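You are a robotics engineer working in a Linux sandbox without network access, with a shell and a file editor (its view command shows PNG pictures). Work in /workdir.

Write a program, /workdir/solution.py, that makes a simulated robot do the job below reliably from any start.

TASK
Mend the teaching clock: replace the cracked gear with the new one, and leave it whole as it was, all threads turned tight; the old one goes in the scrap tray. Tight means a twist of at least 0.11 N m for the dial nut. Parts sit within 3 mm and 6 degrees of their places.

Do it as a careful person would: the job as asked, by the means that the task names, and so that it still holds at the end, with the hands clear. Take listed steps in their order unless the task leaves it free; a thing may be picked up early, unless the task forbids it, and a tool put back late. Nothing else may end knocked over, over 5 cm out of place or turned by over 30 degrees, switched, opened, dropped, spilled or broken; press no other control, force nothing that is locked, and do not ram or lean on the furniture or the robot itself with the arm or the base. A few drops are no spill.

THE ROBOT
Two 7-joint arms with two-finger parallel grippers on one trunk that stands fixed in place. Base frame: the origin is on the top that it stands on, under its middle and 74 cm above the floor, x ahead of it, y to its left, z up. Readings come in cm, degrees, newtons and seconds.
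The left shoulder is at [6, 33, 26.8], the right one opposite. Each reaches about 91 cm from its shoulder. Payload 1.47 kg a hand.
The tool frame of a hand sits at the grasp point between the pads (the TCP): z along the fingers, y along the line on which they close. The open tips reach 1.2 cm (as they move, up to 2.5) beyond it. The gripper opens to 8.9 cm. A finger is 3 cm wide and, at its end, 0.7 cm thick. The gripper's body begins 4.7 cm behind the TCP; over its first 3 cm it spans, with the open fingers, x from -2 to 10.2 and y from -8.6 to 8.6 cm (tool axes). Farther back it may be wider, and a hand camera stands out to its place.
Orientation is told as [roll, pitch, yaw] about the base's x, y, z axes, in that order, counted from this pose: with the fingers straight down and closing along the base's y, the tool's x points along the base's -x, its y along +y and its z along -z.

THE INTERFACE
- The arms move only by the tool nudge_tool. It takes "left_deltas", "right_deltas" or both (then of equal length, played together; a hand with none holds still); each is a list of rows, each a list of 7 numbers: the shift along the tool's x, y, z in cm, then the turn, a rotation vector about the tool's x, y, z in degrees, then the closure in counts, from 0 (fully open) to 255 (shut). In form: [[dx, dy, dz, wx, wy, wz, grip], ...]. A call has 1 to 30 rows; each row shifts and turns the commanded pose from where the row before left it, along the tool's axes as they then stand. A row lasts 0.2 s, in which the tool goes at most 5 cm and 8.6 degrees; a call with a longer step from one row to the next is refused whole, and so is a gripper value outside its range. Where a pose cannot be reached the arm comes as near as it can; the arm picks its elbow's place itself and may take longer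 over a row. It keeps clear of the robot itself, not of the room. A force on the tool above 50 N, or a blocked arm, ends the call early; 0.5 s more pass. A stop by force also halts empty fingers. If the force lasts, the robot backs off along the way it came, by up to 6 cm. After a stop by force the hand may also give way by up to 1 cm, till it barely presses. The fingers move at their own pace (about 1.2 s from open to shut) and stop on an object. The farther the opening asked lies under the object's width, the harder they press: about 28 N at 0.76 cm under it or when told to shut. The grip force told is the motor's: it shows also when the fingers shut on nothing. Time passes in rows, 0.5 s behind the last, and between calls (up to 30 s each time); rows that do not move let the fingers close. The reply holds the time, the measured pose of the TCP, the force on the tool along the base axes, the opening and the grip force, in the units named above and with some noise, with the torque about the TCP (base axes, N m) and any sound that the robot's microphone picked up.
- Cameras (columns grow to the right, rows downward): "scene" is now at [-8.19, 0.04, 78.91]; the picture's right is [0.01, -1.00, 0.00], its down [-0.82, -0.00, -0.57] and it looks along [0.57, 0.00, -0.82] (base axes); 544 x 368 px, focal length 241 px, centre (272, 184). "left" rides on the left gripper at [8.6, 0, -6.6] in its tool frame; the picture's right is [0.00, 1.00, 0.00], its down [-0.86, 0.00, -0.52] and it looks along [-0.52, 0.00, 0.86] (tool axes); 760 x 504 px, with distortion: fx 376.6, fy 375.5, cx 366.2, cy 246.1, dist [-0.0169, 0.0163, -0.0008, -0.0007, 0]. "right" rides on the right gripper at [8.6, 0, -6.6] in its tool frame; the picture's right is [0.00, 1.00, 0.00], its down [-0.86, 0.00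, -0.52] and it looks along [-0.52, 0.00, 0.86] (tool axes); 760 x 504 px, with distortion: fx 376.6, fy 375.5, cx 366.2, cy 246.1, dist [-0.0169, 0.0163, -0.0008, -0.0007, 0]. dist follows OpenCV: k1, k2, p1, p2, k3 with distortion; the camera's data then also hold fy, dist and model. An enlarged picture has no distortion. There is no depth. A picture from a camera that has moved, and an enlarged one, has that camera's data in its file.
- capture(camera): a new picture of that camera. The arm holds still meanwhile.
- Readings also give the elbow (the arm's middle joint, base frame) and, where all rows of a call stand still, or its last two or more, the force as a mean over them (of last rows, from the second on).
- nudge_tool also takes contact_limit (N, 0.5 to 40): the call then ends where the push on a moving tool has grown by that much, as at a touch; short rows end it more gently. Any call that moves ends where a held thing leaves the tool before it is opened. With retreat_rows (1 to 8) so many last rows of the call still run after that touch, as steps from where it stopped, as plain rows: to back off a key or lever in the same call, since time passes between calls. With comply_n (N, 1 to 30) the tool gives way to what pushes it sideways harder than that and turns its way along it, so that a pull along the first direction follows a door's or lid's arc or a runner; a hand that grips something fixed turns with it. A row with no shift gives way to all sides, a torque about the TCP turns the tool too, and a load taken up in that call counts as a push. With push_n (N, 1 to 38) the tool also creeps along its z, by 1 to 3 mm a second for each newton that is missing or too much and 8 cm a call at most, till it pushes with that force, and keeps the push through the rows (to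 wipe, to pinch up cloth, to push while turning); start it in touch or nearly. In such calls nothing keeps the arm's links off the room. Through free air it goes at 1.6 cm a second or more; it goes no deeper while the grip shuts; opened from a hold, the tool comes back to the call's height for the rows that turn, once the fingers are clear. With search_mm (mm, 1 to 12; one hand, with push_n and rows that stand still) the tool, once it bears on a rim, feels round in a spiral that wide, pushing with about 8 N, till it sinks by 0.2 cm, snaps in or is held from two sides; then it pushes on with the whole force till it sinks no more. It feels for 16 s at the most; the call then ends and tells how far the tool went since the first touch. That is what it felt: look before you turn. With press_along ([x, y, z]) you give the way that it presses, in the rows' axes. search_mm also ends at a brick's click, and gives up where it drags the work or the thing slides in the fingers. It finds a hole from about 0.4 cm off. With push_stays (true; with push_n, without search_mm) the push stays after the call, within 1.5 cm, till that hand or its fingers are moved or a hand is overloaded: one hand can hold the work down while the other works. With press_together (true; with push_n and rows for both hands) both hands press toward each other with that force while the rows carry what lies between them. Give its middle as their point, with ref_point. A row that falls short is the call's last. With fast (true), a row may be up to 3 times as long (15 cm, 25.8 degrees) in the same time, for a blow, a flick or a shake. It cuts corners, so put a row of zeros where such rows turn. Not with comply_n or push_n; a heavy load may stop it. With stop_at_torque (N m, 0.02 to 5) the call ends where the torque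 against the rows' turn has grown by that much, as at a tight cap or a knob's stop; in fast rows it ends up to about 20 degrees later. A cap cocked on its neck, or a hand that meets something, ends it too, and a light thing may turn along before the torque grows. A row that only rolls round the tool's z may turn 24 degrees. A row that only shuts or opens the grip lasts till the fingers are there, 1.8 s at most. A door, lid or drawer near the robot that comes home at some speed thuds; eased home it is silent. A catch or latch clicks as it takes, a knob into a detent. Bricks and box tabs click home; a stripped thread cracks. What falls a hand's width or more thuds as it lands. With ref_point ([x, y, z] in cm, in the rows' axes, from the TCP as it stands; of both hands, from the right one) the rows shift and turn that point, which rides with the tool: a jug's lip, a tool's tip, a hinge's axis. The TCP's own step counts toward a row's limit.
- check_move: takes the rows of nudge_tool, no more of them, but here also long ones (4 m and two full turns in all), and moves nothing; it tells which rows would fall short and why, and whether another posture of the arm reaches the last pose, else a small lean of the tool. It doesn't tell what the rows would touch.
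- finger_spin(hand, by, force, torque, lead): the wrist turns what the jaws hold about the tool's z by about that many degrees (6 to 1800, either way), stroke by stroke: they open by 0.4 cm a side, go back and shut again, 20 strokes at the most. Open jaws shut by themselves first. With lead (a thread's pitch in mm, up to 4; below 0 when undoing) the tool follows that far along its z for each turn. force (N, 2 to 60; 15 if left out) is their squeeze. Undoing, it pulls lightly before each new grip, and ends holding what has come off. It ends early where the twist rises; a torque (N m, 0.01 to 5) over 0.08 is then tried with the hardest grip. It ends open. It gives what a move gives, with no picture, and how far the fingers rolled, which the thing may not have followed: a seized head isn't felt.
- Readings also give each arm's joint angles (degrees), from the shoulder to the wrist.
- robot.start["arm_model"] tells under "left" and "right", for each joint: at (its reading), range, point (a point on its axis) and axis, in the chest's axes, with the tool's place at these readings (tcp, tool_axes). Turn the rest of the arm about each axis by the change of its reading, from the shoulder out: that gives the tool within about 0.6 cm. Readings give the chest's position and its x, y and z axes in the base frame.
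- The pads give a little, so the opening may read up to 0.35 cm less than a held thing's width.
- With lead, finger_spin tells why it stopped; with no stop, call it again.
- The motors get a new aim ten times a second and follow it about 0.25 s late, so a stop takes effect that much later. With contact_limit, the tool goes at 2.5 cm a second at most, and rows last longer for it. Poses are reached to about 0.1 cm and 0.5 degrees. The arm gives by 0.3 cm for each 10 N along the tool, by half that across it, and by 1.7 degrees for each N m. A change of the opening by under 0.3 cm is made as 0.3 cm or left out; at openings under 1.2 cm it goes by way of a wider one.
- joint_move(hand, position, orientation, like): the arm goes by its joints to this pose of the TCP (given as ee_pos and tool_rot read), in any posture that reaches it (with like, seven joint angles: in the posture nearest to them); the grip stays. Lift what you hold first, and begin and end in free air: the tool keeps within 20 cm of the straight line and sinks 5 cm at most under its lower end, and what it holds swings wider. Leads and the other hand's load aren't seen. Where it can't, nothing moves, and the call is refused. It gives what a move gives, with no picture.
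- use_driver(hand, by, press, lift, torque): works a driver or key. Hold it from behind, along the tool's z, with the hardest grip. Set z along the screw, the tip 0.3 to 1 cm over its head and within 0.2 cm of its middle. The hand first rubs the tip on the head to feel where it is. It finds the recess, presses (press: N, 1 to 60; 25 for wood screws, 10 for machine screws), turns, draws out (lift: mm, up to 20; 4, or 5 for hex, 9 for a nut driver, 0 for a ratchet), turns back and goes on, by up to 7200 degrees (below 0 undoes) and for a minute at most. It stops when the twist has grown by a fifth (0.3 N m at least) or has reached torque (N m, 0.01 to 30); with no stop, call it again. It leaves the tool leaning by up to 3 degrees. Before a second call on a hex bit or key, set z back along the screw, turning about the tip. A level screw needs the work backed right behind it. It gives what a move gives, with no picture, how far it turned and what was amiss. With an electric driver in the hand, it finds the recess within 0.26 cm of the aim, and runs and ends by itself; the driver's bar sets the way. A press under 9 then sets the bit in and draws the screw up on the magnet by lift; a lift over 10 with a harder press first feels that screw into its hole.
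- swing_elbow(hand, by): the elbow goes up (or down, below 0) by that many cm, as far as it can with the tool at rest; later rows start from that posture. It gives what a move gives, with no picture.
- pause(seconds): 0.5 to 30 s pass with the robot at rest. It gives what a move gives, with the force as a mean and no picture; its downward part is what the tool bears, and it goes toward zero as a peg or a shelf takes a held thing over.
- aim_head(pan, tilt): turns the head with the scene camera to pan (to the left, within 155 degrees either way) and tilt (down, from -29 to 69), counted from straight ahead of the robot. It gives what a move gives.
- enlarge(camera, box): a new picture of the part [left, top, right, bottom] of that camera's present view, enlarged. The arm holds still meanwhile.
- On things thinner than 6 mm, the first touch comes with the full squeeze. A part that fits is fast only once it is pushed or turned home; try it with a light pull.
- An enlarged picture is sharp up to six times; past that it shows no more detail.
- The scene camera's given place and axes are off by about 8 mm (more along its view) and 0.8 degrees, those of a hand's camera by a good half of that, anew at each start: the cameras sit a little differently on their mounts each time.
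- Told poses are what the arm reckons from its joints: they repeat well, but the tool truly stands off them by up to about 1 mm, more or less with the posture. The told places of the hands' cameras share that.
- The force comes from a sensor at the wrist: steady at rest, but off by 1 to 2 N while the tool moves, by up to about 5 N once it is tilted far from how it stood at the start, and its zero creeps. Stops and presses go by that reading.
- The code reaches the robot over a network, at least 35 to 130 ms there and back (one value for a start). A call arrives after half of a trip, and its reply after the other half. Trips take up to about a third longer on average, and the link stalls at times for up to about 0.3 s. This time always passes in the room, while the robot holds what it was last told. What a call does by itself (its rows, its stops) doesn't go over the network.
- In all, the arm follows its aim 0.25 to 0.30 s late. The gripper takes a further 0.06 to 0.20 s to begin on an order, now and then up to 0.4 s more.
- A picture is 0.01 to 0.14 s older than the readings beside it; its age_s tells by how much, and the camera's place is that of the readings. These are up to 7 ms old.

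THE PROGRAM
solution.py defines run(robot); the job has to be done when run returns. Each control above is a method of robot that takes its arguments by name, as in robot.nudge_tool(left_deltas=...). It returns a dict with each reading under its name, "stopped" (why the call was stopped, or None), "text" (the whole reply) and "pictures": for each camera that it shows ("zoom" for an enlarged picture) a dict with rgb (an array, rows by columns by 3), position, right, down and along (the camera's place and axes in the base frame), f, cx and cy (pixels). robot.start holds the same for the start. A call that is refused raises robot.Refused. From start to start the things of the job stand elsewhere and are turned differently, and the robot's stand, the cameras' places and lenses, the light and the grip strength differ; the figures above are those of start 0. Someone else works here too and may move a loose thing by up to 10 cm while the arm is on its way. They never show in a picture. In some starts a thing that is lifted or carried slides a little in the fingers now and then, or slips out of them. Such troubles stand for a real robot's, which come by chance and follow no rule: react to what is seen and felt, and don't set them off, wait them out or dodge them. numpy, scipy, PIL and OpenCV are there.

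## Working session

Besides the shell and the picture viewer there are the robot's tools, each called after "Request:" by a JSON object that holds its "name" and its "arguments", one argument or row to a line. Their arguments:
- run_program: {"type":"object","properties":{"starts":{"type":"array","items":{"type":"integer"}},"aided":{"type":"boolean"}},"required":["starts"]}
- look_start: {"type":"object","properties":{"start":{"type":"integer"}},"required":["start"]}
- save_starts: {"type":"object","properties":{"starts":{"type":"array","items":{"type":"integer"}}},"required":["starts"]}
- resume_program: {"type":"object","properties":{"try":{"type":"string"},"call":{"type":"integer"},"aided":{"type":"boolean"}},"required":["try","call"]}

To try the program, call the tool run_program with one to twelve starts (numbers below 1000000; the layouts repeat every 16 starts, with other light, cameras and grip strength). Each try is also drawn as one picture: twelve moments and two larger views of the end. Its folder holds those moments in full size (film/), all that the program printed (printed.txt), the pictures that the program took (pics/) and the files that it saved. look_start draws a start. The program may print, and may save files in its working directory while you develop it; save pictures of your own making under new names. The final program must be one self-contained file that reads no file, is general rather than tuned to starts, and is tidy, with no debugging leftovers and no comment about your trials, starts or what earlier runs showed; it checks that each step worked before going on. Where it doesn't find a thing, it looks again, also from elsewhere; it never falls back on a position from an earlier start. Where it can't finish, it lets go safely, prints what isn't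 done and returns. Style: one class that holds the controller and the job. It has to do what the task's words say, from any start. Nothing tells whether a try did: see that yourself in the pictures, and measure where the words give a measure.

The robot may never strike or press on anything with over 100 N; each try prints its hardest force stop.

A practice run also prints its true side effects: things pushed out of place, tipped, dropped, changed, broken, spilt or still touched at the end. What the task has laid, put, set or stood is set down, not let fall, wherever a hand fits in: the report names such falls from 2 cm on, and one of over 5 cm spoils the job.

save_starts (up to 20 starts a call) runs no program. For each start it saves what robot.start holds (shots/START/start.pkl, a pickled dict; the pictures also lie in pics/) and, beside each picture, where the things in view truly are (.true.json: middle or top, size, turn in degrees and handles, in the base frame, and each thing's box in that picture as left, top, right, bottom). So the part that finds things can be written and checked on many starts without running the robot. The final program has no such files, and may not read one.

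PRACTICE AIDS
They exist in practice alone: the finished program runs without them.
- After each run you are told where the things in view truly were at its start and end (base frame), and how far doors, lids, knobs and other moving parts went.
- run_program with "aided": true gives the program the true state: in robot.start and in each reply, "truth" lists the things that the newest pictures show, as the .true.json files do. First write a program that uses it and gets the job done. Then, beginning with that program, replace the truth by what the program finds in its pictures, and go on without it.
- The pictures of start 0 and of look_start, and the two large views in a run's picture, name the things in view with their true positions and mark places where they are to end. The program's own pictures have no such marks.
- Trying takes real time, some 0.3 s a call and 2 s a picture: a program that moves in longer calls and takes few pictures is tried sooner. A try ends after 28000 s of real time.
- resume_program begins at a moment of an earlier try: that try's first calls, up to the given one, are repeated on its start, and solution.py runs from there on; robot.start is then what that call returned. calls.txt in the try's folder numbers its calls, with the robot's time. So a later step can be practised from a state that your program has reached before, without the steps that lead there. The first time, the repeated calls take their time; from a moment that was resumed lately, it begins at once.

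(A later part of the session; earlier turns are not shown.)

```bash
cd /workdir; sed -n 1,420p src/d_motion.py
```

```text
    # ------------------------------------------------------------------ the arm

    def call(self, control, **arguments):
        reply = getattr(self.robot, control)(**arguments)
        if f"{self.hand}_ee_pos" in reply:
            self.state = reply
        return reply

    def reading(self, name):
        return self.state[f"{self.hand}_{name}"]

    def tool(self):
        axes = Rotation.from_euler("xyz", self.reading("tool_rot"), degrees=True).as_matrix()
        return np.array(self.reading("ee_pos"), float), axes @ FINGERS_DOWN

    def other_hand(self):
        return "left" if self.hand == "right" else "right"

    @contextmanager
    def helper(self):
        """Lets the other hand work for a while."""
        held, self.held, self.hand = self.held, None, self.other_hand()
        try:
            yield
        finally:
            self.held, self.hand = held, self.other_hand()

    def shoulder(self, hand=None):
        return self.robot.start["chest position"] + np.array(self.robot.start["arm_model"][hand or self.hand]["point"][0])

    def facing(self, heading):
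        """Tool axes with the fingers straight down and the camera on the side of that heading."""
        return self.turn(UP * heading) @ np.diag([1.0, -1.0, -1.0])

    def rolled(self, position, roll):
        """The upright tool pose at a position with the wrist rolled so far from the middle of its range."""
        return position, self.facing(self.bearing(position - self.shoulder()) + roll)

    def roll_of(self, pose):
        return self.wrap(self.bearing(pose[1][:, 1]) + 90 - self.bearing(pose[0] - self.shoulder()))

    def stretch(self, pose):
        """How far out from the shoulder the wrist is at a tool pose."""
        return np.linalg.norm((pose[0] - 26 * pose[1][:, 2] - self.shoulder())[:2])

    def reaches(self, pose):
        return 23.5 < self.stretch(pose) < 70.3 and abs(self.roll_of(pose)) < WRIST_RANGE + 15

    def play(self, rows, **options):
        """Plays rows of shifts and turns; tells whether a stop that was asked for ended them."""
        rows = [[*map(float, row), self.grip[self.hand]] for row in rows]
        for first in range(0, len(rows), 30):
            stopped = self.call("nudge_tool", **{f"{self.hand}_deltas": rows[first:first + 30]}, **options)["stopped"]
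            if "held thing" in (stopped or "") or self.held and self.reading("opening") < 0.5:
                raise Slipped("a part slipped out of the fingers")
            if stopped and not options:
                raise Blocked(f"the arm was stopped: {stopped}")
            if stopped:
                return True
        return False

    def move(self, pose, step=3.0, **options):
        """Goes straight to a pose, rolling the way that the wrist allows."""
        start = self.tool()
        swing = self.wrap(self.bearing(pose[1][:, 1]) - self.bearing(start[1][:, 1]))
        if abs(swing) > 20:
            swing += 360 * np.round((self.roll_of(pose) - self.roll_of(start) - swing) / 360)
        lean = Rotation.from_matrix(start[1].T @ self.turn(-UP * swing) @ pose[1]).as_rotvec(degrees=True)
        shift = pose[0] - start[0]
        count = int(np.ceil(max(np.linalg.norm(shift) / step, (abs(swing) + np.linalg.norm(lean)) / 8.4, 1)))
        way = [self.turn(UP * swing * share) @ start[1] @ self.turn(lean * share) for share in np.linspace(0, 1, count + 1)]
        return self.play([[*(shift / count) @ a, *Rotation.from_matrix(a.T @ b).as_rotvec(degrees=True)]
                          for a, b in zip(way, way[1:])], **options)

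    def swing_to(self, pose, like=None):
        """Goes to a pose through free air by the joints; unless told otherwise with the elbow up."""
        spin = self.robot.start["arm_model"][self.hand]["axis"][0][2]
        like = like or [float(spin * self.bearing(pose[0] - self.shoulder())), 10, 0, 90, 0, 80, 0]
        angles = Rotation.from_matrix(pose[1] @ FINGERS_DOWN).as_euler("xyz", degrees=True)
        self.call("joint_move", hand=self.hand, position=pose[0].tolist(), orientation=angles.tolist(), like=like)

    def shift(self, offset, step=3.0, **options):
        position, axes = self.tool()
        return self.move((position + offset, axes), step, **options)

    def settle(self, pose, within):
        """Goes to a pose until the point just beyond the finger tips lies that near its aim."""
        for _ in range(5):
            position, axes = self.tool()
            miss = (position - pose[0] + 3 * (axes - pose[1])[:, 2]) @ pose[1]
            if np.linalg.norm(miss * [1, 1, 0.2]) < within and np.allclose(axes, pose[1], atol=0.016):
                return
            self.move(pose)

    def rise(self, height=TRAVEL_Z):
        gap = height - self.tool()[0][2]
        if gap > 0.3:
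            self.shift(UP * gap)

    def retreat(self, height):
        """Takes the hand up to a height, and in from a far reach."""
        self.rise()
        position, axes = self.tool()
        out = (position - self.shoulder()) * [1, 1, 0]
        inward = out * min(0, 50 / np.linalg.norm(out) - 1)
        self.move((position + inward + UP * max(height - position[2], 0), axes), 4.5)

    def travel(self, pose):
        """Goes to a pose by way of a height that clears the clock."""
        self.rise()
        position, axes = pose
        self.move((np.r_[position[:2], max(position[2], TRAVEL_Z)], axes))
        if position[2] < TRAVEL_Z - 0.1:
            self.move(pose)

    def stroke(self, angle, step=23.0, rise=0.0, **options):
        """Rolls the tool about its own axis; above zero is anticlockwise seen from above."""
        count = max(1, int(np.ceil(abs(angle) / step)))
        return self.play([[0, 0, -rise / count, 0, 0, -angle / count]] * count, **options)

    def aim_jaws(self, opening):
        """Sets the opening that the next rows ask for."""
        self.grip[self.hand] = int(np.interp(opening, [0, 1.2, 2.28, 3.29, 5.4, 8.88], [255, 220, 190, 160, 100, 0]))

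    def jaws(self, opening):
        self.aim_jaws(opening)
        self.play([np.zeros(6)])
        return self.reading("opening")

    def look(self):
        return self.view_of(self.call("capture", camera=self.hand)["pictures"][self.hand], True)

    def look_closely(self, view, camera, point, radius):
        """An enlarged picture of what lies within the radius around a point of that view."""
        size = np.array(view.rgb.shape[1::-1])
        half = np.clip(view.focal[0] * radius / ((point - view.origin) @ view.axes[:, 2]) / size[1], 0.09, 0.5) * size
        middle = np.clip(self.project(view, point), half, size - half)
        box = [int(value) for value in np.r_[middle - half, middle + half]]
        return self.view_of(self.call("enlarge", camera=camera, box=box)["pictures"]["zoom"], view.on_hand)

    # ------------------------------------------------------------------ getting to know the place

    def find_clock(self):
        picture = self.state["pictures"]["scene"]
        for pan, tilt in ((0, 55), (-35, 50), (35, 50), (0, 35), (None, None)):
            view = self.view_of(picture, False)
            rough = self.spot_dial(view)
            if rough is not None:
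                close = self.look_closely(view, "scene", np.r_[rough[:2], FACE_Z], 15)
                found = self.measure_dial(close, rough, known_turn=False)
                if found:
                    self.dial = found[0]
                    return
            if pan is None:
                raise Trouble("the clock's dial is nowhere to be seen")
            for self.hand in ("left", "right"):
                self.stand_aside(33)
            self.call("aim_head", pan=pan, tilt=tilt)
            picture = self.call("capture", camera="scene")["pictures"]["scene"]

    def stand_aside(self, distance):
        """Lifts the hand high and takes it that far to its own side."""
        self.retreat(42)
        self.move((np.array([50, np.sign(self.shoulder()[1]) * distance, 46]), self.tool()[1]), 4.5)

    def choose_arm(self):
        """Takes the arm that stays off the side of the 12, where the leaflet stands, if it reaches the whole board."""
        ends = self.on_clock([20, -24], [-7, 8], 0)
        reach = {hand: np.linalg.norm((ends - self.shoulder(hand))[:, :2], axis=1).max() for hand in ("left", "right")}
        working = min(reach, key=lambda hand: self.in_clock(self.shoulder(hand))[1])
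        if reach[working] > 70:
            working = min(reach, key=reach.get)
        self.hand = working
        if self.in_clock(self.shoulder())[1] > 25:      # a stretched upper arm would sink onto the leaflet
            self.span = 62.0
        with self.helper():
            self.stand_aside(min(33, np.sign(self.shoulder()[1]) * self.dial[1] + 43))

    def survey(self):
        """Looks at the clock from several sides; calibrates the hand camera and finds the tray and the gear."""
        self.rise(36)
        self.swing_to(self.rolled(self.on_clock(0, 0, 35), 0))
        self.aim_jaws(4)
        views = [self.look()]
        for stations in (((10, -2, 23, 110), (-10, -2, 23, -10), (0, 0, 16, -WRIST_RANGE)),
                         ((8, -6, 26, -70), (-8, -6, 26, 50), (0, -3, 20, WRIST_RANGE))):
            for *place, roll in stations:
                self.move(self.rolled(self.on_clock(*place), roll), 4)
                views.append(self.look())
            if self.calibrate(views):
                self.tray = self.find_tray(views)
                if self.tray is not None:
                    break
        if self.tray is None:
            raise Trouble("the dial or the scrap tray could not be made out")
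        self.map_board(views)
        self.poses = {name: self.seat(name) for name in self.stack}
        gears = [blob for view in views for blob in self.blobs(view, NEW_GEAR)
                 if np.linalg.norm(self.in_clock(blob.spot)[:2]) > DIAL_RADIUS]
        if gears:
            spot = min(gears, key=lambda blob: blob.misfit).spot
            self.poses[NEW_GEAR] = np.r_[spot[:2], BOARD_Z], self.seat(NEW_GEAR)[1]
        else:
            self.poses[NEW_GEAR] = self.search(NEW_GEAR)

    def follow_dial(self, view):
        found = self.measure_dial(view, self.dial)
        if found and len(found[2][0]) > 24:
            self.dial = found[0]

    def lookout(self, spot, height, roll):
        """A tool pose within reach from which the camera sees the spot."""
        position = np.r_[spot[:2], height]
        for _ in range(2):
            position = np.r_[spot[:2], height] + self.rolled(position, roll)[1][:, 0] * (height - 14) * 0.4
            x, y, _ = self.in_clock(position)
            out = self.on_clock(np.clip(x, -36, 24), min(y, 6), height) - self.shoulder() * [1, 1, 0]
            radius = np.hypot(*out[:2])
            position = np.r_[self.shoulder()[:2] + out[:2] * np.clip(radius, 26, self.span + 2 - 0.2 * height) / radius, height]
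        return self.rolled(position, roll)

    def search(self, name):
        """Finds a part that is not where it was, and how it lies."""
        self.aim_jaws(8.8)
        last = self.poses.get(name, self.seat(name))[0]
        others = [pose[0] for other, pose in self.poses.items()
                  if other != name and other not in self.strays and PARTS[other].discs == PARTS[name].discs]
        tried = []
        for spot, height, roll in [(last, 22, 0), (last, 22, 120), (last, 22, -120)] + [
                (self.on_clock(x, -4, 0), 30, roll) for x, roll in ((-20, -90), (-20, 90), (16, 90), (16, -90))]:
            self.travel(self.lookout(spot, height, roll))
            for blob in self.blobs(self.look(), name)[:3]:
                if any(np.linalg.norm((blob.spot - place)[:2]) < 2 for place in others + tried):
                    continue
                sightings = []
                for side in sorted((-110, 0, 110), key=lambda angle: abs(angle - roll - 1)):
                    self.travel(self.lookout(blob.spot, 15, side))
                    view = self.look()
                    near = [other for other in self.blobs(view, name) if np.linalg.norm(other.spot - blob.spot) < 4]
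                    if near:
                        middle = (near[0].spot + self.on_plane(view, near[0].far, near[0].spot[2])) / 2
                        sightings.append((view, self.look_closely(view, self.hand, middle, 7), near[0]))
                pose, match = self.any_pose(name, sightings) if len(sightings) > 1 else (None, 0)
                if match > 0.7:
                    self.strays.discard(name)
                    return pose
                tried.append(blob.spot)
        raise Trouble(f"the {name} is nowhere to be seen")

    # ------------------------------------------------------------------ taking and putting

    def obstacles(self, but=None):
        """What stands on the board, as upright cylinders (x, y, radius, top)."""
        things = [(*self.dial[:2], DIAL_RADIUS, FACE_Z), (*self.dial[:2], 0.4, PARTS[NUT].pin)]
        for along in np.linspace(-1, 1, 9):
            for x, y in ((along, -1), (along, 1), (-1, along), (1, along)):
                things.append((*self.on_clock(*self.in_clock(self.tray) + 5.2 * np.array([x, y, 0]))[:2], 0.6, 3.0))
        for name, (position, axes) in self.poses.items():
            part = PARTS[name]
            if name != but and name not in self.strays:
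                things += [(*position[:2], radius, position[2] + top) for radius, _, top in part.discs]
                for x in np.arange(2, part.pointer[3], 1.0) if part.pointer else ():
                    things.append((*(position + axes[:, 0] * x)[:2], 0.6, position[2] + part.pointer[5]))
        return np.array(things)

    def crowding(self, pose, opening, obstacles):
        """How deep the open gripper would get into the things around it and toward the leaflet."""
        inner, tip = opening / 2, self.finger_tip(opening - 1.4)
        points = [(x, side * y, z) for side in (-1, 1) for x in np.linspace(-1.5, 1.5, 5)
                  for y, z in ((inner, tip), (inner + 0.8, tip), (inner + 1.45, tip - 1.75), (inner + 2.3, tip - 4.1))]
        points += [(x, y, -4.7) for x in (-2, 4, 10.2) for y in (-7, -3, 0, 3, 7)]
        points = pose[0] + np.array(points) @ pose[1].T
        sideways = obstacles[:, 2] + 0.3 - np.linalg.norm(points[:, None, :2] - obstacles[:, :2], axis=2)
        depth = np.minimum(sideways, obstacles[:, 3] + 0.05 - points[:, 2:]).max(1)
        local = self.in_clock(points)
        ground = BOARD_Z * (abs(local[:, :2]) < BOARD_HALF + 1).all(1) + 0.05
        return max(depth.max(), (ground - points[:, 2]).max(), 0.2 * (local[:, 1].max() - 18), 0)

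    def holding_pose(self, goal, hold):
        """The tool pose that puts a part so held at the goal."""
        axes = goal[1] @ hold[1].T
        return goal[0] - axes @ hold[0], axes

    def grasp(self, name, heading, lean=0, overturned=False):
        """The hold on a part with the camera toward a heading of the part's frame and the tool leaning so far."""
        width, height = PARTS[name].grips[overturned]
        side = self.turn([180 * overturned, 0, 0])
        axes = side @ self.facing(heading) @ self.turn([0, lean, 0])
        tips = UP * height + side[:, 2] * 1.5 * abs(np.sin(np.radians(lean)))
        return (axes[:, 2] * self.finger_tip(width) - tips) @ axes, axes.T

    @staticmethod
    def is_overturned(hold):
        return bool(hold[1][2, 2] > 0)

    def grip_width(self, name, hold):
        return PARTS[name].grips[self.is_overturned(hold)][0]

    def plan_grasp(self, name, pose, goal):
        """The hold that is clear and within reach here and, if it can be, at the goal."""
        part, obstacles, choices = PARTS[name], self.obstacles(name), []
        overturned = bool(pose[1][2, 2] < 0)
        for heading in (0, 180, -15, 15, 165, 195) if part.pointer else range(0, 360, 15):
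            for lean in (0, -6, 6, -12, 12, -20, 20):
                hold = self.grasp(name, heading, lean, overturned)
                opening, here = self.grip_width(name, hold) + 1.4, self.holding_pose(pose, hold)
                cost = (abs(lean) + 60 * self.crowding(here, opening, obstacles) + 6 * max(self.stretch(here) - self.span, 0)
                        + abs(self.roll_of(here) - self.roll_of(self.tool())) / 100)
                if part.pointer:
                    cost += 8 * (heading % 180 > 0) + (40 * (heading < 90) if overturned else 4 * (heading > 90))
                if not overturned:
                    there = self.holding_pose(goal, hold)
                    cost += 20 * self.crowding(there, opening, obstacles) + 50 * (not self.reaches(there))
                if self.reaches(here):
                    choices.append((cost, hold))
        if not choices:
            raise Trouble(f"the {name} lies out of reach")
        return min(choices, key=lambda choice: choice[0])[1]

    def approach(self, name, goal):
        """Hovers over the part and looks at it; gives the hold planned for it."""
        for _ in range(7):
            if name in self.strays:
                self.poses[name] = self.search(name)
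            pose = self.poses[name]
            if 55 < self.tilt(pose[1][:, 2]) < 125:
                self.tip_over(name)
                continue
            hold = self.plan_grasp(name, pose, goal)
            position, axes = self.holding_pose(pose, hold)
            self.aim_jaws(self.grip_width(name, hold) + 1.4)
            self.travel((position - axes[:, 2] * 2.8, axes))
            view = self.look()
            if name in self.stack:
                self.follow_dial(view)
                found, match = self.inspect(name, view)
            else:
                found, match = self.look_for(name, view, pose, LYING, covered=True)
            if match > (0.45 if name in self.stack else 0.7):
                self.poses[name] = found
                if np.linalg.norm(found[0] - pose[0]) < 1 and found[1][:, 0] @ pose[1][:, 0] > 0.9:
                    return hold
            else:
                self.strays.add(name)
        raise Trouble(f"the {name} could not be approached")

    def tip_over(self, name):
        """Pushes a part that stands on its rim over onto its underside."""
        (position, axes), (radius, _, height) = self.poses[name], PARTS[name].discs[0]
        obstacles, choices = self.obstacles(name), []
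        for sign in (1, -1) if name == NUT else (1,):
            way = self.unit(-sign * axes[:, 2] * [1, 1, 0])
            start = position + axes[:, 2] * height / 2 - way * (height / 2 + 1.7) + UP * (0.6 * radius + TIP)
            for heading in (90, -90):
                pose = start, self.facing(self.bearing(way) + heading)
                choices.append((self.crowding(pose, 0, obstacles) + abs(self.roll_of(pose)) / 500, pose, way))
        _, pose, way = min(choices, key=lambda choice: choice[0])
        self.aim_jaws(0)
        self.travel((pose[0] + UP * 3, pose[1]))
        self.move(pose, 0.4, contact_limit=4)
        self.shift(way * (1.4 + 0.7 * radius), 0.2, contact_limit=4)
        self.shift(-way * 0.5)
        self.rise()
        self.strays.add(name)

    def close_on(self, name, hold):
        """Goes down around the part and shuts the jaws; tells whether they hold it."""
        pose, width = self.holding_pose(self.poses[name], hold), self.grip_width(name, hold)
        self.settle((pose[0] - pose[1][:, 2] * 2.4, pose[1]), 0.12)
        self.move(pose, 0.4, contact_limit=5)
        if np.linalg.norm(self.tool()[0] - pose[0]) < 0.4 and abs(self.jaws(0) - width) < 0.35:
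            position, axes = self.tool()
            self.held, self.hold = name, ((self.poses[name][0] - position) @ axes * [1, 0, 1], hold[1])
            return True
        self.let_go(width + 1.4)
        return False

    def let_go(self, opening=None, back=2.8):
        opening = opening or self.reading("opening") + 1.3
        self.held = None
        self.jaws(opening)
        self.shift(-back * self.tool()[1][:, 2], 1.5)

    def lift(self):
        """Draws the held part straight up, off its pin if it sits on one."""
        name = self.held
        clear = self.tool()[0][2] + (PARTS[name].pin - PARTS[name].seat[2] + 0.4 if name in self.stack else 1.2)
        for _ in range(5):
            if not self.shift(UP * max(clear - self.tool()[0][2], 0.1), 0.4, contact_limit=7):
                break
        else:
            self.let_go()
            raise Slipped(f"the {name} does not come free")
        if name in self.stack:
            self.stack.remove(name)
            self.misfits.discard(name)
        self.rise()

    def take(self, name, goal):
        """Picks a part up so that it is held upright."""
        for _ in range(4):
            if self.close_on(name, self.approach(name, goal)):
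                self.lift()
                if self.is_overturned(self.hold):
                    self.turn_over()
                if not self.is_overturned(self.hold):
                    return
                self.park()
        raise Trouble(f"the {name} could not be gripped")

    def offer(self):
        """Leans the hand so that the held part's flat end points up toward the other arm."""
        if not PARTS[self.held].pointer:
            self.hold = self.hold[0], self.hold[1] @ self.turn(UP * self.bearing(-self.hold[1][0]))
        x, y, _ = self.in_clock(np.array([48.0, 0, 0]))
        spot = self.on_clock(x, min(y, 0), 16.5)
        heading = self.bearing((self.shoulder(self.other_hand()) - spot) * [1, 2.5, 0])
        position, axes = self.holding_pose((spot, self.facing(heading) @ self.turn([0, 55, 0])), self.hold)
        self.travel((position + UP * 2, self.facing(self.bearing(axes[:, 1]) + 90)))
        self.move((position, axes))
```

```bash
cd /workdir; sed -n 420,850p src/d_motion.py; cat src/z_dev.py; cat dev/xdrop.py
```

```text
        self.move((position, axes))
        self.check_hold()

    def pinch(self, pose):
        """Brings the fingers around a flat end that is held out; tells whether they shut on it."""
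        position, axes = pose
        self.swing_to((position - axes[:, 2] * 6 + UP * 15, axes))
        self.aim_jaws(2.6)
        self.move((position - axes[:, 2] * 5, axes))
        self.settle((position - axes[:, 2] * 4, axes), 0.12)
        return not self.move(pose, 0.4, contact_limit=5) and self.jaws(0) < 0.8

    def take_back(self, name):
        hold = self.grasp(name, 180 * (self.hold[1][0, 0] < 0))
        self.aim_jaws(self.grip_width(name, hold) + 1.4)
        for _ in range(3):
            position, axes = self.holding_pose(self.poses[name], hold)
            self.move((position - axes[:, 2] * 3, axes))
            self.poses[name], match = self.look_for(name, self.look(), self.poses[name], [0.2, 0.2, 0.2, 2, 2, 2])
            if match > 0.45 and self.close_on(name, hold):
                return
        self.shift(-self.tool()[1][:, 2] * 8)
        with self.helper():
            self.shift(UP * (4 - self.tool()[0][2]), 0.4, contact_limit=3)
        raise Slipped(f"the {name} could not be taken back")

    def turn_over(self):
        """Rights the held part: the other hand takes it by its flat end, rolls it over and hands it back."""
        name, (x, z) = self.held, PARTS[self.held].handle
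        axes = np.array([[0, 0, -1], [1, 0, 0], [0, -1, 0]])
        hold = -np.array([x + TIP, 0, z]) @ axes, axes.T
        self.offer()
        pose = self.holding_pose(self.held_pose(), hold)
        with self.helper():
            home = self.tool(), self.reading("joint angles")
        try:
            with self.helper():
                taken = self.pinch(pose)
            if taken:
                self.strays.add(name)
                self.let_go(back=6)
                with self.helper():
                    self.stroke(-180, 15)
                    position, axes = self.tool()
                self.poses[name] = position + axes @ hold[0], axes @ hold[1]
                self.take_back(name)
                self.strays.discard(name)
        finally:
            with self.helper():
                self.let_go(2.6, back=6)
                self.rise(40)
                self.swing_to(*home)
        position, axes = self.tool()
        self.move((position + UP * 2, self.facing(self.bearing(axes[:, 1]) + 90)))

    def held_pose(self):
        position, axes = self.tool()
        return position + axes @ self.hold[0], axes @ self.hold[1]

    def check_hold(self):
        """Measures how the part sits in the fingers now; gives the view."""
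        name, view = self.held, self.look()
        pose, (position, axes) = self.held_pose(), self.tool()
        close = self.look_closely(view, self.hand, pose[0], max(PARTS[name].discs[0][0], 2.2))
        shapes = [self.silhouette(picture, name, pose[0]) for picture in (view, close)]
        best = pose, 0.0
        for slide, turn in ((0, 0), (0, 8), (0, -8), (0.7, 0), (0.4, 16), (0.4, -16)):
            start = pose[0] + axes[:, 2] * slide, self.turn(pose[1][:, 2] * turn * bool(PARTS[name].pointer)) @ pose[1]
            best = max(best, self.fit(name, shapes, start, [0.2, 0.08, 0.3, 1.5, 5, 8], axes), key=lambda found: found[1])
            if best[1] > 0.9:
                break
        (place, turn), match = best
        if not PARTS[name].pointer:
            turn = turn @ self.turn(UP * self.bearing(pose[1][:, 0] @ turn))
        if match > 0.65:
            self.hold = (place - position) @ axes, axes.T @ turn
        return view, match > 0.65

    def lower(self, goal):
        """Sets the held part down at the goal; tells whether it came to rest there."""
        position, axes = self.holding_pose(goal, self.hold)
        self.move((np.r_[position[:2], self.tool()[0][2]], axes))
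        self.move((position + UP * 3.2, axes))
        if not self.move((position + UP * 0.7, axes), 0.4, contact_limit=5):
            ground = goal[0][2] - PARTS[self.held].discs[-1][2] * self.is_overturned(self.hold)
            tips = position[2] + axes[2] @ [0, 0, self.finger_tip(self.reading("opening"))] - abs(axes[2, :2]) @ [1.5, 2]
            self.move((position - UP * min(0.6, tips - ground - 0.17), axes), 0.12, contact_limit=3)
        if self.held_pose()[0][2] > goal[0][2] + 1.1:
            self.rise()
            return False
        name, self.poses[self.held] = self.held, (np.r_[self.held_pose()[0][:2], goal[0][2]], goal[1])
        self.let_go()
        pose, match = self.look_for(name, self.look(), self.poses[name], LYING)
        if match < 0.7:
            self.strays.add(name)
        else:
            self.poses[name] = pose
        return True

    def free_place(self, name, taken=()):
        """A pose on the bare board, close to the dial, with room for the part and the fingers."""
        part, axes = PARTS[name], self.seat(name)[1]
        points, room = self.bare
        room = room.copy()
        for x, y, radius, _ in [*self.obstacles(name), *[(*place[:2], 1.5, 0) for place in taken]]:
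            room = np.minimum(room, np.hypot(points[..., 0] - x, points[..., 1] - y) - radius)
        lack = np.maximum(4.6 - room, 0)
        for x in np.arange(3, part.pointer[3] + 1, 1.0) if part.pointer else ():
            columns, rows = np.round(self.turn(UP * part.turn)[:2, 0] * x / 0.2).astype(int)
            lack = np.maximum(lack, 1.8 - np.roll(room, (-rows, -columns), (0, 1)))
        local, reach = self.in_clock(points), np.linalg.norm((points - self.shoulder())[..., :2], axis=-1)
        cost = (20 * lack + np.hypot(local[..., 0], local[..., 1]) + 2 * np.maximum(local[..., 1] - 2, 0)
                + 5 * abs(reach - np.clip(reach, 30, self.span - 2)))
        return points[np.unravel_index(cost.argmin(), cost.shape)], axes

    def park(self):
        """Lays the held part on the bare board."""
        taken = []
        for _ in range(4):
            position, axes = self.free_place(self.held, taken)
            if self.is_overturned(self.hold):
                position, axes = position + UP * PARTS[self.held].discs[-1][2], axes @ self.turn([180, 0, 0])
            axes = self.reachable_turn(position, axes)
            self.travel((np.r_[position[:2], TRAVEL_Z], self.holding_pose((position, axes), self.hold)[1]))
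            self.check_hold()
            if self.lower((position, axes)):
                return
            taken.append(position)
        raise Trouble(f"there is no room to put the {self.held} down")

    def reachable_turn(self, position, axes):
        """The part's axes, turned no more than the wrist needs to put it there; a round part stays as it is."""
        if not PARTS[self.held].pointer:
            axes = self.turn(UP * (self.bearing(self.held_pose()[1][:, 0]) - self.bearing(axes[:, 0]))) @ axes
        obstacles = self.obstacles(self.held)

        def cost(turn):
            pose = self.holding_pose((position, self.turn(UP * turn) @ axes), self.hold)
            return abs(turn) + 999 * (not self.reaches(pose)) + 100 * self.crowding(pose, 3.5, obstacles)

        return self.turn(UP * min(range(-180, 180, 10), key=cost)) @ axes

    def scrap(self):
        """Lays the held gear in the tray."""
        for height in (TRAVEL_Z, 24, 24):
            axes = self.reachable_turn(self.tray, np.eye(3))
            position, tool_axes = self.holding_pose((self.tray, axes), self.hold)
            self.travel((np.r_[position[:2], height], tool_axes))
            tray = self.find_tray([self.check_hold()[0]])
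            if tray is None:
                continue
            self.tray = tray
            if self.lower((tray, self.reachable_turn(tray, np.eye(3)))):
                offset = self.in_clock(self.poses[OLD_GEAR][0]) - self.in_clock(tray)
                self.scrapped = OLD_GEAR not in self.strays and np.hypot(*offset[:2]) < 2
                return
        raise Trouble("the cracked gear could not be laid in the tray")

    # ------------------------------------------------------------------ work on the clock

    def inspect(self, name, view):
        """Pose of a part that ought to sit on its pin."""
        position, axes = self.seat(name)
        axes = self.turn(UP * self.bearing(self.poses[name][1][:, 0])) if PARTS[name].pointer else axes
        axes = axes @ self.turn([0, 4 * (name == MINUTE), 0])
        best = self.look_for(name, view, (position, axes), SEATED, covered=True)
        if best[1] < 0.7:
            others = [(position + UP * height, axes) for height in (0.8, 1.6)]
            for blob in self.blobs(view, name)[:1] if PARTS[name].pointer else ():
                heading = self.bearing(self.on_plane(view, blob.far, position[2] + PARTS[name].pointer[5]) - position)
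                others.append((position, self.turn(UP * heading)))
            for pose in others:
                found = self.look_for(name, view, pose, SEATED, covered=True)
                best = found if found[1] > best[1] + 0.05 else best
        return best

    def check_clock(self):
        """Looks at the parts on the clock and notes those that do not sit right."""
        view = self.look()
        self.follow_dial(view)
        for name in self.stack:
            (position, axes), match = self.inspect(name, view)
            place = self.seat(name)[0]
            if match > 0.5:
                self.poses[name] = position, axes
            if name == self.stack[-1] and (match < 0.5 or abs(position[2] - place[2]) > 0.27) or abs(self.askew(name)) > 5:
                self.misfits.add(name)

    def askew(self, name):
        """By how much a hand on the clock points off its place."""
        turn = self.bearing(self.poses[name][1][:, 0]) - self.bearing(self.seat(name)[1][:, 0])
        return self.wrap(turn) if PARTS[name].pointer else 0

    def true_up(self, name):
        """Turns the hand that was just put on until it points right."""
        for _ in range(4):
            if abs(self.askew(name)) < 2.2 or not self.close_on(name, self.approach(name, self.seat(name))):
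                return
            position, axes = self.held_pose()
            self.move(self.holding_pose((position, self.turn(-UP * self.askew(name)) @ axes), self.hold))
            self.let_go()
            self.misfits.discard(name)
            self.check_clock()

    def line_up(self, goal):
        """Brings the held part's bore right over its pin; tells whether the hold allows it."""
        name = self.held
        for _ in range(3):
            view, seen = self.check_hold()
            self.follow_dial(view)
            position = np.r_[self.seat(name)[0][:2], PARTS[name].pin + 0.25]
            pose = self.holding_pose((position, goal), self.hold)
            if not seen or not self.reaches(pose) or self.tilt(-pose[1][:, 2]) > 25:
                return False
            near = np.linalg.norm(pose[0] - self.tool()[0]) < 0.4
            if near:
                self.settle(pose, 0.04)
                break
            self.settle((np.r_[pose[0][:2], max(pose[0][2], self.tool()[0][2] - 0.3)], pose[1]), 0.2)
            self.move(pose)
        return True

    def slide_on(self, name):
        """Slides the held gear or hand down its pin onto its seat."""
        part, (place, upright) = PARTS[name], self.seat(name)
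        position, axes = self.holding_pose((place, upright), self.hold)
        if not self.reaches((position, axes)):
            return False
        self.travel((np.r_[position[:2], TRAVEL_Z], axes))
        on_pin = False
        for attempt in range(7):
            if not on_pin and not self.line_up(upright):
                return False
            self.shift(UP * (place[2] - 0.3 - self.held_pose()[0][2]), 0.16, contact_limit=4)
            if self.held_pose()[0][2] < place[2] + 0.25:
                return True
            if attempt > 0:
                self.play([np.zeros(6)] * 3, push_n=7, search_mm=3)
            on_pin = self.held_pose()[0][2] < part.pin - 0.45
            if not on_pin:
                self.shift(UP * 0.45)
        return False

    def regrip_nut(self, roll, height):
        """Opens the fingers, rolls the wrist back and grips the nut anew, the tips at that height."""
        self.held = None
        self.jaws(4.0)
        self.stroke(roll - self.roll_of(self.tool()))
        self.move(self.rolled(self.on_clock(0, 0, height + TIP), roll))
        if abs(self.jaws(0) - PARTS[NUT].grips[0][0]) > 0.35:
            raise Slipped("the nut is not on the arbor")

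    def nut_is_free(self):
        """Pulls lightly at the gripped nut."""
        start = self.tool()[0][2]
        for needed in (0.1, 0.28):
            self.play([[0, 0, -0.11, 0, 0, 0]] * 2)
            if self.tool()[0][2] - start < needed:
                return False
        return True

    def unscrew(self):
        """Turns the nut off the arbor and lifts it."""
        self.aim_jaws(4.0)
        self.travel(self.rolled(self.on_clock(0, 0, TRAVEL_Z), -WRIST_RANGE))
        view = self.look()
        self.follow_dial(view)
        (position, _), match = self.inspect(NUT, view)
        if match < 0.6:
            raise Trouble("the nut is not to be seen on the arbor")
        bottom = max(position[2], PARTS[NUT].seat[2])
        pose = self.rolled(self.on_clock(0, 0, bottom + 0.2 + TIP), -WRIST_RANGE)
        self.settle((pose[0] + UP * 2.6, pose[1]), 0.12)
        self.move(pose, 0.4, contact_limit=6)
        self.twist, rise = 0.0, PITCH * 2 * WRIST_RANGE / 360
        for _ in range(14):
            self.regrip_nut(-WRIST_RANGE, min(bottom, 7.95) + 0.15)
            self.stroke(2 * WRIST_RANGE, rise=rise)
            bottom += rise
            if self.nut_is_free():
                self.held, self.hold = NUT, self.grasp(NUT, 0)
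                return self.lift()
        raise Trouble("the nut does not come off")

    def screw_on(self):
        """Starts the held nut on the arbor and turns it down until it bears."""
        place, axes = self.rolled(self.seat(NUT)[0], WRIST_RANGE)
        heading = self.bearing(axes[:, 1]) - self.bearing(self.holding_pose((place, np.eye(3)), self.hold)[1][:, 1])
        upright = self.turn(UP * heading)
        position, axes = self.holding_pose((place, upright), self.hold)
        if self.tilt(-axes[:, 2]) > 6:
            return False
        self.travel((np.r_[position[:2], TRAVEL_Z], axes))
        for attempt in range(4):
            if not self.line_up(upright) or self.tilt(-self.tool()[1][:, 2]) > 6:
                return False
            self.shift(-UP * 1.0, 0.1, contact_limit=4)
            if attempt == 3:
                self.play([np.zeros(6)] * 3, push_n=6, search_mm=2)
            if self.held_pose()[0][2] < PARTS[NUT].pin - 0.1 or attempt == 3:
                break
            self.shift(UP * 0.35)
        self.shift(-UP * 0.1)
        self.stack.append(NUT)
        self.poses[NUT] = self.seat(NUT)
        self.held, sink = None, PITCH * 2 * WRIST_RANGE / 360
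        for count in range(14):
            bears = self.stroke(-WRIST_RANGE - self.roll_of(self.tool()), 23 if count < 6 else 10, -sink, stop_at_torque=0.07)
            if bears and self.tighten():
                return True
            self.regrip_nut(WRIST_RANGE, 7.5)
        return True

    def twist_reading(self):
        self.play([np.zeros(6)] * 2)
        return self.reading("moment")[2]

    def tighten(self):
        """Turns the nut on in small steps, reading the twist; tells whether it took any."""
        self.jaws(4.0)
        self.stroke(60 - self.roll_of(self.tool()))
        self.move(self.rolled(self.on_clock(0, 0, 7.4 + TIP), 60))
        zero = self.twist_reading()
        self.jaws(0)
        self.twist = 0.0
        for step in range(60):
            self.play([[0, 0, 0, 0, 0, 3 if self.twist < 0.1 else 1.5], np.zeros(6), np.zeros(6)])
            self.twist = self.reading("moment")[2] - zero
            if self.twist > TIGHTEN_TO or step > 30 and self.twist < 0.05:
                break
        return self.twist > TIGHT + 0.02

    # ------------------------------------------------------------------ the job

    def put_away(self, name):
        """Takes a part off the clock, or from wherever it lies, and lays it aside."""
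        if name == NUT and name in self.stack:
            self.unscrew()
        else:
            self.take(name, (self.tray, self.seat(name)[1]) if name == OLD_GEAR else self.free_place(name))
        if name == OLD_GEAR:
            self.scrap()
        else:
            self.park()

    def put_on(self, name):
        """Takes a part and mounts it; a part that will not go on as it is held is laid down again."""
        self.take(name, self.seat(name))
        if not (self.screw_on() if name == NUT else self.slide_on(name)):
            self.shift(UP * max(TRAVEL_Z - self.tool()[0][2], 0.1), 0.4, contact_limit=10)
            return self.park()
        if name not in self.stack:
            self.stack.append(name)
        self.poses[name] = self.seat(name)
        self.let_go()
        self.check_clock()
        self.true_up(name)
        if name == NUT and self.twist < TIGHT + 0.02:
            self.misfits.add(NUT)

    def next_step(self):
        """Does what the clock needs next; tells whether there was anything to do."""
        goal = [NEW_GEAR, HOUR, MINUTE, NUT]
        sound = self.stack == goal[:len(self.stack)] and not self.misfits
        wanted = goal[len(self.stack)] if sound and len(self.stack) < len(goal) else None
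        in_the_way = sorted(self.strays - {wanted} - set(self.stack))
        if self.held:
            self.park()
        elif in_the_way:
            self.put_away(in_the_way[0])
        elif not sound:
            self.put_away(self.stack[-1])
        elif not self.scrapped:
            self.put_away(OLD_GEAR)
        elif wanted:
            self.put_on(wanted)
        else:
            return False
        return True

    def note_loss(self):
        """Opens the empty fingers and marks the part that got away."""
        name, self.held = self.held, None
        if name:
            self.poses[name] = self.tool()[0], self.poses[name][1]
            self.strays.add(name)
            self.misfits.discard(name)
            self.stack = [other for other in self.stack if other != name]
        self.jaws(max(4.0, self.reading("opening") + 1.3))

    def note_block(self):
        """Backs out; after a block at a far reach the wrist keeps closer to the shoulder."""
        if self.stretch(self.tool()) > 58:
            self.span = min(self.span, self.stretch(self.tool()) - 4)
        self.retreat(TRAVEL_Z)

    def withdraw(self):
        """Lays down whatever is still held and takes the hand clear."""
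        for step in (lambda: self.held and self.park(), lambda: self.let_go(4.5), lambda: self.retreat(28)):
            try:
                step()
            except (Trouble, self.robot.Refused):
                self.held = None

    def mend(self):
        try:
            self.find_clock()
            self.choose_arm()
            self.survey()
            for _ in range(30):
                try:
                    if not self.next_step():
                        print(f"The clock is mended; the nut took {self.twist:.2f} N m.")
                        break
                except Slipped:
                    self.note_loss()
                except Blocked:
                    self.note_block()
            else:
                raise Trouble("too many steps went wrong")
        except (Trouble, self.robot.Refused) as trouble:
            missing = [name for name in (NEW_GEAR, HOUR, MINUTE, NUT) if name not in self.stack or name in self.misfits]
            print(f"Not finished: {trouble}. Not mounted rightly: {', '.join(missing) or 'nothing'}. "
                  f"The cracked gear is {'' if self.scrapped else 'not '}in the tray.")
        self.withdraw()


def run(robot):
    ClockMender(robot).mend()


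# ---- development tracing (not part of the final program)
import pickle as _pickle, time as _time, traceback as _tb, functools as _ft
_LOG = open("log.txt", "w"); _STATES = {}; _VIEWS = []; _DEPTH = [0]; _N = [0]
def _fmt(m, x):
    if isinstance(x, tuple) and len(x) == 2 and isinstance(x[1], np.ndarray) and x[1].shape == (3, 3) and np.linalg.norm(x[0]) < 6: return "hold" + str(np.round(x[0], 2)) + str(np.round(Rotation.from_matrix(x[1]).as_euler("xyz", degrees=True)))
    if isinstance(x, tuple) and len(x) == 2 and isinstance(x[1], np.ndarray) and x[1].shape == (3, 3):
        if m.dial is None: return str(np.round(x[0], 2))
        e = Rotation.from_matrix(m.turn(-UP * m.dial[2]) @ x[1]).as_euler("xyz", degrees=True)
        return "<%.2f %.2f %.2f|%.1f %.1f %.1f>" % (*m.in_clock(x[0]), *e)
    if isinstance(x, (tuple, list)): return "(" + ",".join(_fmt(m, y) for y in x[:4]) + ")"
    if isinstance(x, np.ndarray): return str(np.round(x, 2)) if x.size < 7 else "arr"
    if isinstance(x, (float, np.floating)): return "%.2f" % x
    if isinstance(x, SimpleNamespace): return "v%s" % getattr(x, "n", "")
    return str(x)
def _say(*a): print(" " * _DEPTH[0], *a, sep="", file=_LOG, flush=True)
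def _trace(name, big):
    f = getattr(ClockMender, name)
    @_ft.wraps(f)
    def g(m, *a, **k):
        head = "%s(%s)" % (name, ",".join(_fmt(m, x) for x in a))
        if name in ("put_away", "put_on", "note_loss"): _STATES[_N[0]] = _pickle.dumps({a: b for a, b in m.__dict__.items() if a not in ("robot", "state") and not callable(b)})
        if big: _say("> t=%.0f #%d " % (m.state["t"], _N[0]), head); _DEPTH[0] += 1
        try: r = f(m, *a, **k)
        except Exception as e:
            if big: _DEPTH[0] -= 1
            _say("! ", name, " ", repr(e)); raise
        if big: _DEPTH[0] -= 1
        extra = ""
        if name == "check_hold": extra = " hold %s %s at %s" % (np.round(m.hold[0], 2), np.round(Rotation.from_matrix(m.hold[1] @ np.diag([1., -1, -1])).as_rotvec(degrees=True), 1), _fmt(m, m.held_pose()))
        if name in ("follow_dial", "calibrate", "find_clock"): extra = " dial %s" % np.round(m.dial, 2) + (" mount %s" % np.round(m.mount, 2) if name == "calibrate" else "")
        if name == "tighten": extra = " twist %.3f" % m.twist
        if name == "check_clock": extra = " misfits %s" % m.misfits
        if r is not None or extra: _say("= ", name if big else head, " ", _fmt(m, r), extra)
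        return r
    setattr(ClockMender, name, g)
for _n in "find_clock choose_arm survey search approach close_on lift lower park scrap check_clock line_up slide_on unscrew screw_on tighten put_away put_on note_loss note_block withdraw turn_over tip_over true_up offer pinch take_back".split():
    if hasattr(ClockMender, _n): _trace(_n, True)
for _n in "calibrate find_tray follow_dial look_for any_pose check_hold free_place nut_is_free".split(): _trace(_n, False)
_call = ClockMender.call
def _traced_call(m, control, **k):
    _N[0] += 1
    r = _call(m, control, **k); h = m.hand
    if control not in ("capture", "enlarge", "check_move"):
        rows = k.get(h + "_deltas", []); opts = {a: b for a, b in k.items() if "deltas" not in a and a not in ("position", "orientation", "like", "hand")}
        snd = r["text"].split("sound")[-1][:60].replace("\n", " ") if "sound" in r["text"] else ""
        _say(". #%d t=%.1f n%d %s %s roll %.0f F%s Mz %.2f op %.2f q%s %s %s" % (_N[0], r["t"], len(rows), "".join("%s=%s" % (a[:4], b) for a, b in opts.items()), _fmt(m, m.tool()), m.roll_of(m.tool()),
             m.reading("wrist_force"), m.reading("moment")[2], m.reading("opening"), h[0] + ",".join("%.0f" % q for q in m.reading("joint angles")), ("STOP " + r["stopped"].split("): ")[-1][:38]) if r["stopped"] else "", snd))
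    return r
ClockMender.call = _traced_call
_view_of = ClockMender.view_of
def _traced_view(m, picture, on_hand):
    v = _view_of(m, picture, on_hand); v.n = len(_VIEWS)
    _VIEWS.append(dict(picture=picture, on_hand=on_hand, tool=v.tool, opening=v.opening, dial=m.dial, mount=m.mount, white=m.white, held=m.held, hold=m.hold, truth=m.state.get("truth"), call=_N[0], hand=m.hand))
    return v
ClockMender.view_of = _traced_view
def run(robot):
    t0 = _time.time()
    try: (globals().get("dev_main") or (lambda r: ClockMender(r).mend()))(robot)
    except Exception: _say(_tb.format_exc()); print(_tb.format_exc()[-600:])
    _say("wall %.0f" % (_time.time() - t0)); _pickle.dump(_VIEWS, open("log.pkl", "wb")); _pickle.dump(_STATES, open("states.pkl", "wb"))
# dev: let go of parts at random moments after lift-off, to exercise the recovery
def dev_main(robot):
    rng = np.random.default_rng(int(abs(np.sum(robot.start["left_ee_pos"]) + np.sum(robot.start["right_ee_pos"])) * 1000))
    chosen = set(rng.choice(8, 3, replace=False).tolist()); _say("DROPS ", chosen)
    st = dict(n=0, left=None, seen=set())
    lift, call = ClockMender.lift, ClockMender.call
    def lift2(m):
        key = (m.held, m.held in m.stack)
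        st["left"] = None
        if key not in st["seen"]:
            st["seen"].add(key)
            if st["n"] in chosen: st["left"] = int(rng.integers(4, 14))
            st["n"] += 1
        return lift(m)
    def call2(m, control, **k):
        key = m.hand + "_deltas"
        if st["left"] is not None and control == "nudge_tool" and m.held:
            rows = k[key]
            if st["left"] < len(rows):
                rows = rows[:st["left"] + 3]
                g = int(np.interp(m.reading("opening") + 0.6, [0, 1.2, 2.28, 3.29, 5.4, 8.88], [255, 220, 190, 160, 100, 0]))
                for row in rows[max(st["left"] - 2, 0):]: row[6] = g
                k[key] = rows + [[0] * 6 + [g]] * 2; st["left"] = None; m.grip[m.hand] = g
                call(m, control, **k); _say("DROPPED ", m.held)
                raise Slipped("dev drop")
            st["left"] -= len(rows)
        elif control == "capture": st["left"] = None
        return call(m, control, **k)
    ClockMender.lift, ClockMender.call = lift2, call2
    ClockMender(robot).mend()
```

```bash
cd /workdir; ls runs | tail -15; cat dev/lg.sh dev/sm.sh; cat dev/sv.py dev/n0.py dev/n25.py
```

```text
017_start47
018_start25
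018_start27
019_start48
019_start49
019_start50
019_start51
019_start52
019_start53
019_start54
019_start55
019_start56
019_start60
019_start62
019_start63
#!/bin/bash
# steps (no calls) of a log from a pattern on:  lg.sh 019_start48 DROPPED [lines]
grep -v "^ *\. #\|follow_dial\|dev drop" /workdir/runs/$1/log.txt | awk "/$2/,0" | sed 's/,(0.[0-9.,]*))/)/; s/((v[^=]*v))) / /' | cut -c1-170 | head -${3:-40}
#!/bin/bash
# summary of a run's logs
for d in /workdir/runs/$1_start*; do f=$d/log.txt
echo "$(basename $d): $(grep -c '> .*search(' $f) search, $(grep -c '> .*turn_over' $f) flip, $(grep -c '> .*tip_over' $f) tip, $(grep -c 'sear=' $f) spiral, $(grep '^> ' $f | sed 's/.*#[0-9]* //; s/put_away/-/; s/put_on/+/; s/ hand//; s/dial //; s/ gear//; s/[()]//g' | tail -n +4 | tr '\n' ' ') $(grep -o 'twist .*' $f | tr '\n' ' ') $(grep wall $f)"
grep '^! \|Traceback' $f | cut -c1-150; done
# show views: sv.py out cols scale run:idx,idx run:idx
from u import *
import sys
ims=[]
for a in sys.argv[4:]:
    r,ix=a.split(':'); L=load(r)
    for i in ix.split(','):
        im=L[int(i)]['picture']['rgb'].copy(); cv2.putText(im,r[4:]+' v'+i,(5,25),0,.8,(255,255,0),2); ims.append(im)
save(sys.argv[1],tile(ims,int(sys.argv[2]),float(sys.argv[3])))
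from u import *
import sys,time,types
S=types.ModuleType('S'); exec(open('/workdir/dev/final.py').read(),S.__dict__)
class V(S.ClockMender):
    def __init__(s,run):
        s.L=load(run); st=int(run.split('start')[1])%16
        S.ClockMender.__init__(s,types.SimpleNamespace(start=pickle.load(open(f'/workdir/shots/{st}/start.pkl','rb'))))
    def tool(s): return s._t
    def reading(s,k): return s._o
    def v(s,i):
        l=s.L[i]; s._t=l['tool']; s._o=l['opening']; s.dial=l['dial']; s.mount=l['mount']; s.white=l['white']; s.hand=l['hand']
        return s.view_of(l['picture'],l['on_hand'])
    def f(s,x):
        e=Rot.from_matrix(s.turn(-S.UP*s.dial[2])@x[1]).as_euler('xyz',degrees=True)
        return "<%.2f %.2f %.2f|%.0f %.1f %.0f>"%(*s.in_clock(x[0]),*e)
    def tr(s,i,n):
        t=[t for t in (s.L[i]['truth'] or []) if t['name']==n and 'centre' in t]
        return t[0] if t else None
    def draw(s,v,n,pose,col=(255,255,0),im=None):
        im=v.rgb.astype(np.uint8).copy() if im is None else im
        r,c=np.mgrid[:im.shape[0],:im.shape[1]].reshape(2,-1); o,d=s.rays(v,np.c_[c,r].astype(float))
        m=(s.outline_gap(n,pose,o,d)<0).reshape(im.shape[:2]).astype(np.uint8)
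        im[(cv2.dilate(m,np.ones((3,3)))-m)>0]=col; return im
from n0 import *
for run,hand in (('014_start31','left'),('014_start30','left'),('014_start17','right'),('014_start24','left')):
    m=V(run); sts=pickle.load(open(f'/workdir/runs/{run}/states.pkl','rb'))
    k=sorted(sts)[4]; m.v(20); m.__dict__.update(pickle.loads(sts[k])); m.span=62
    h=m.plan_grasp(S.NEW_GEAR,m.poses[S.NEW_GEAR],m.seat(S.NEW_GEAR))
    for p in (m.poses[S.NEW_GEAR],m.seat(S.NEW_GEAR)):
        t=m.holding_pose(p,h); print(run,m.f(t),'stretch %.1f roll %.0f crowd %.2f'%(m.stretch(t),m.roll_of(t),m.crowding(t,3,m.obstacles(S.NEW_GEAR))))
    m.__dict__.update(pickle.loads(sts[sorted(sts)[0]]))
    for n in (S.NUT,S.MINUTE,S.HOUR):
        p=m.free_place(n); m.poses[n]=p; print('  ',n,m.f(p),'%.0f'%np.hypot(*(p[0]-m.shoulder())[:2]))
```

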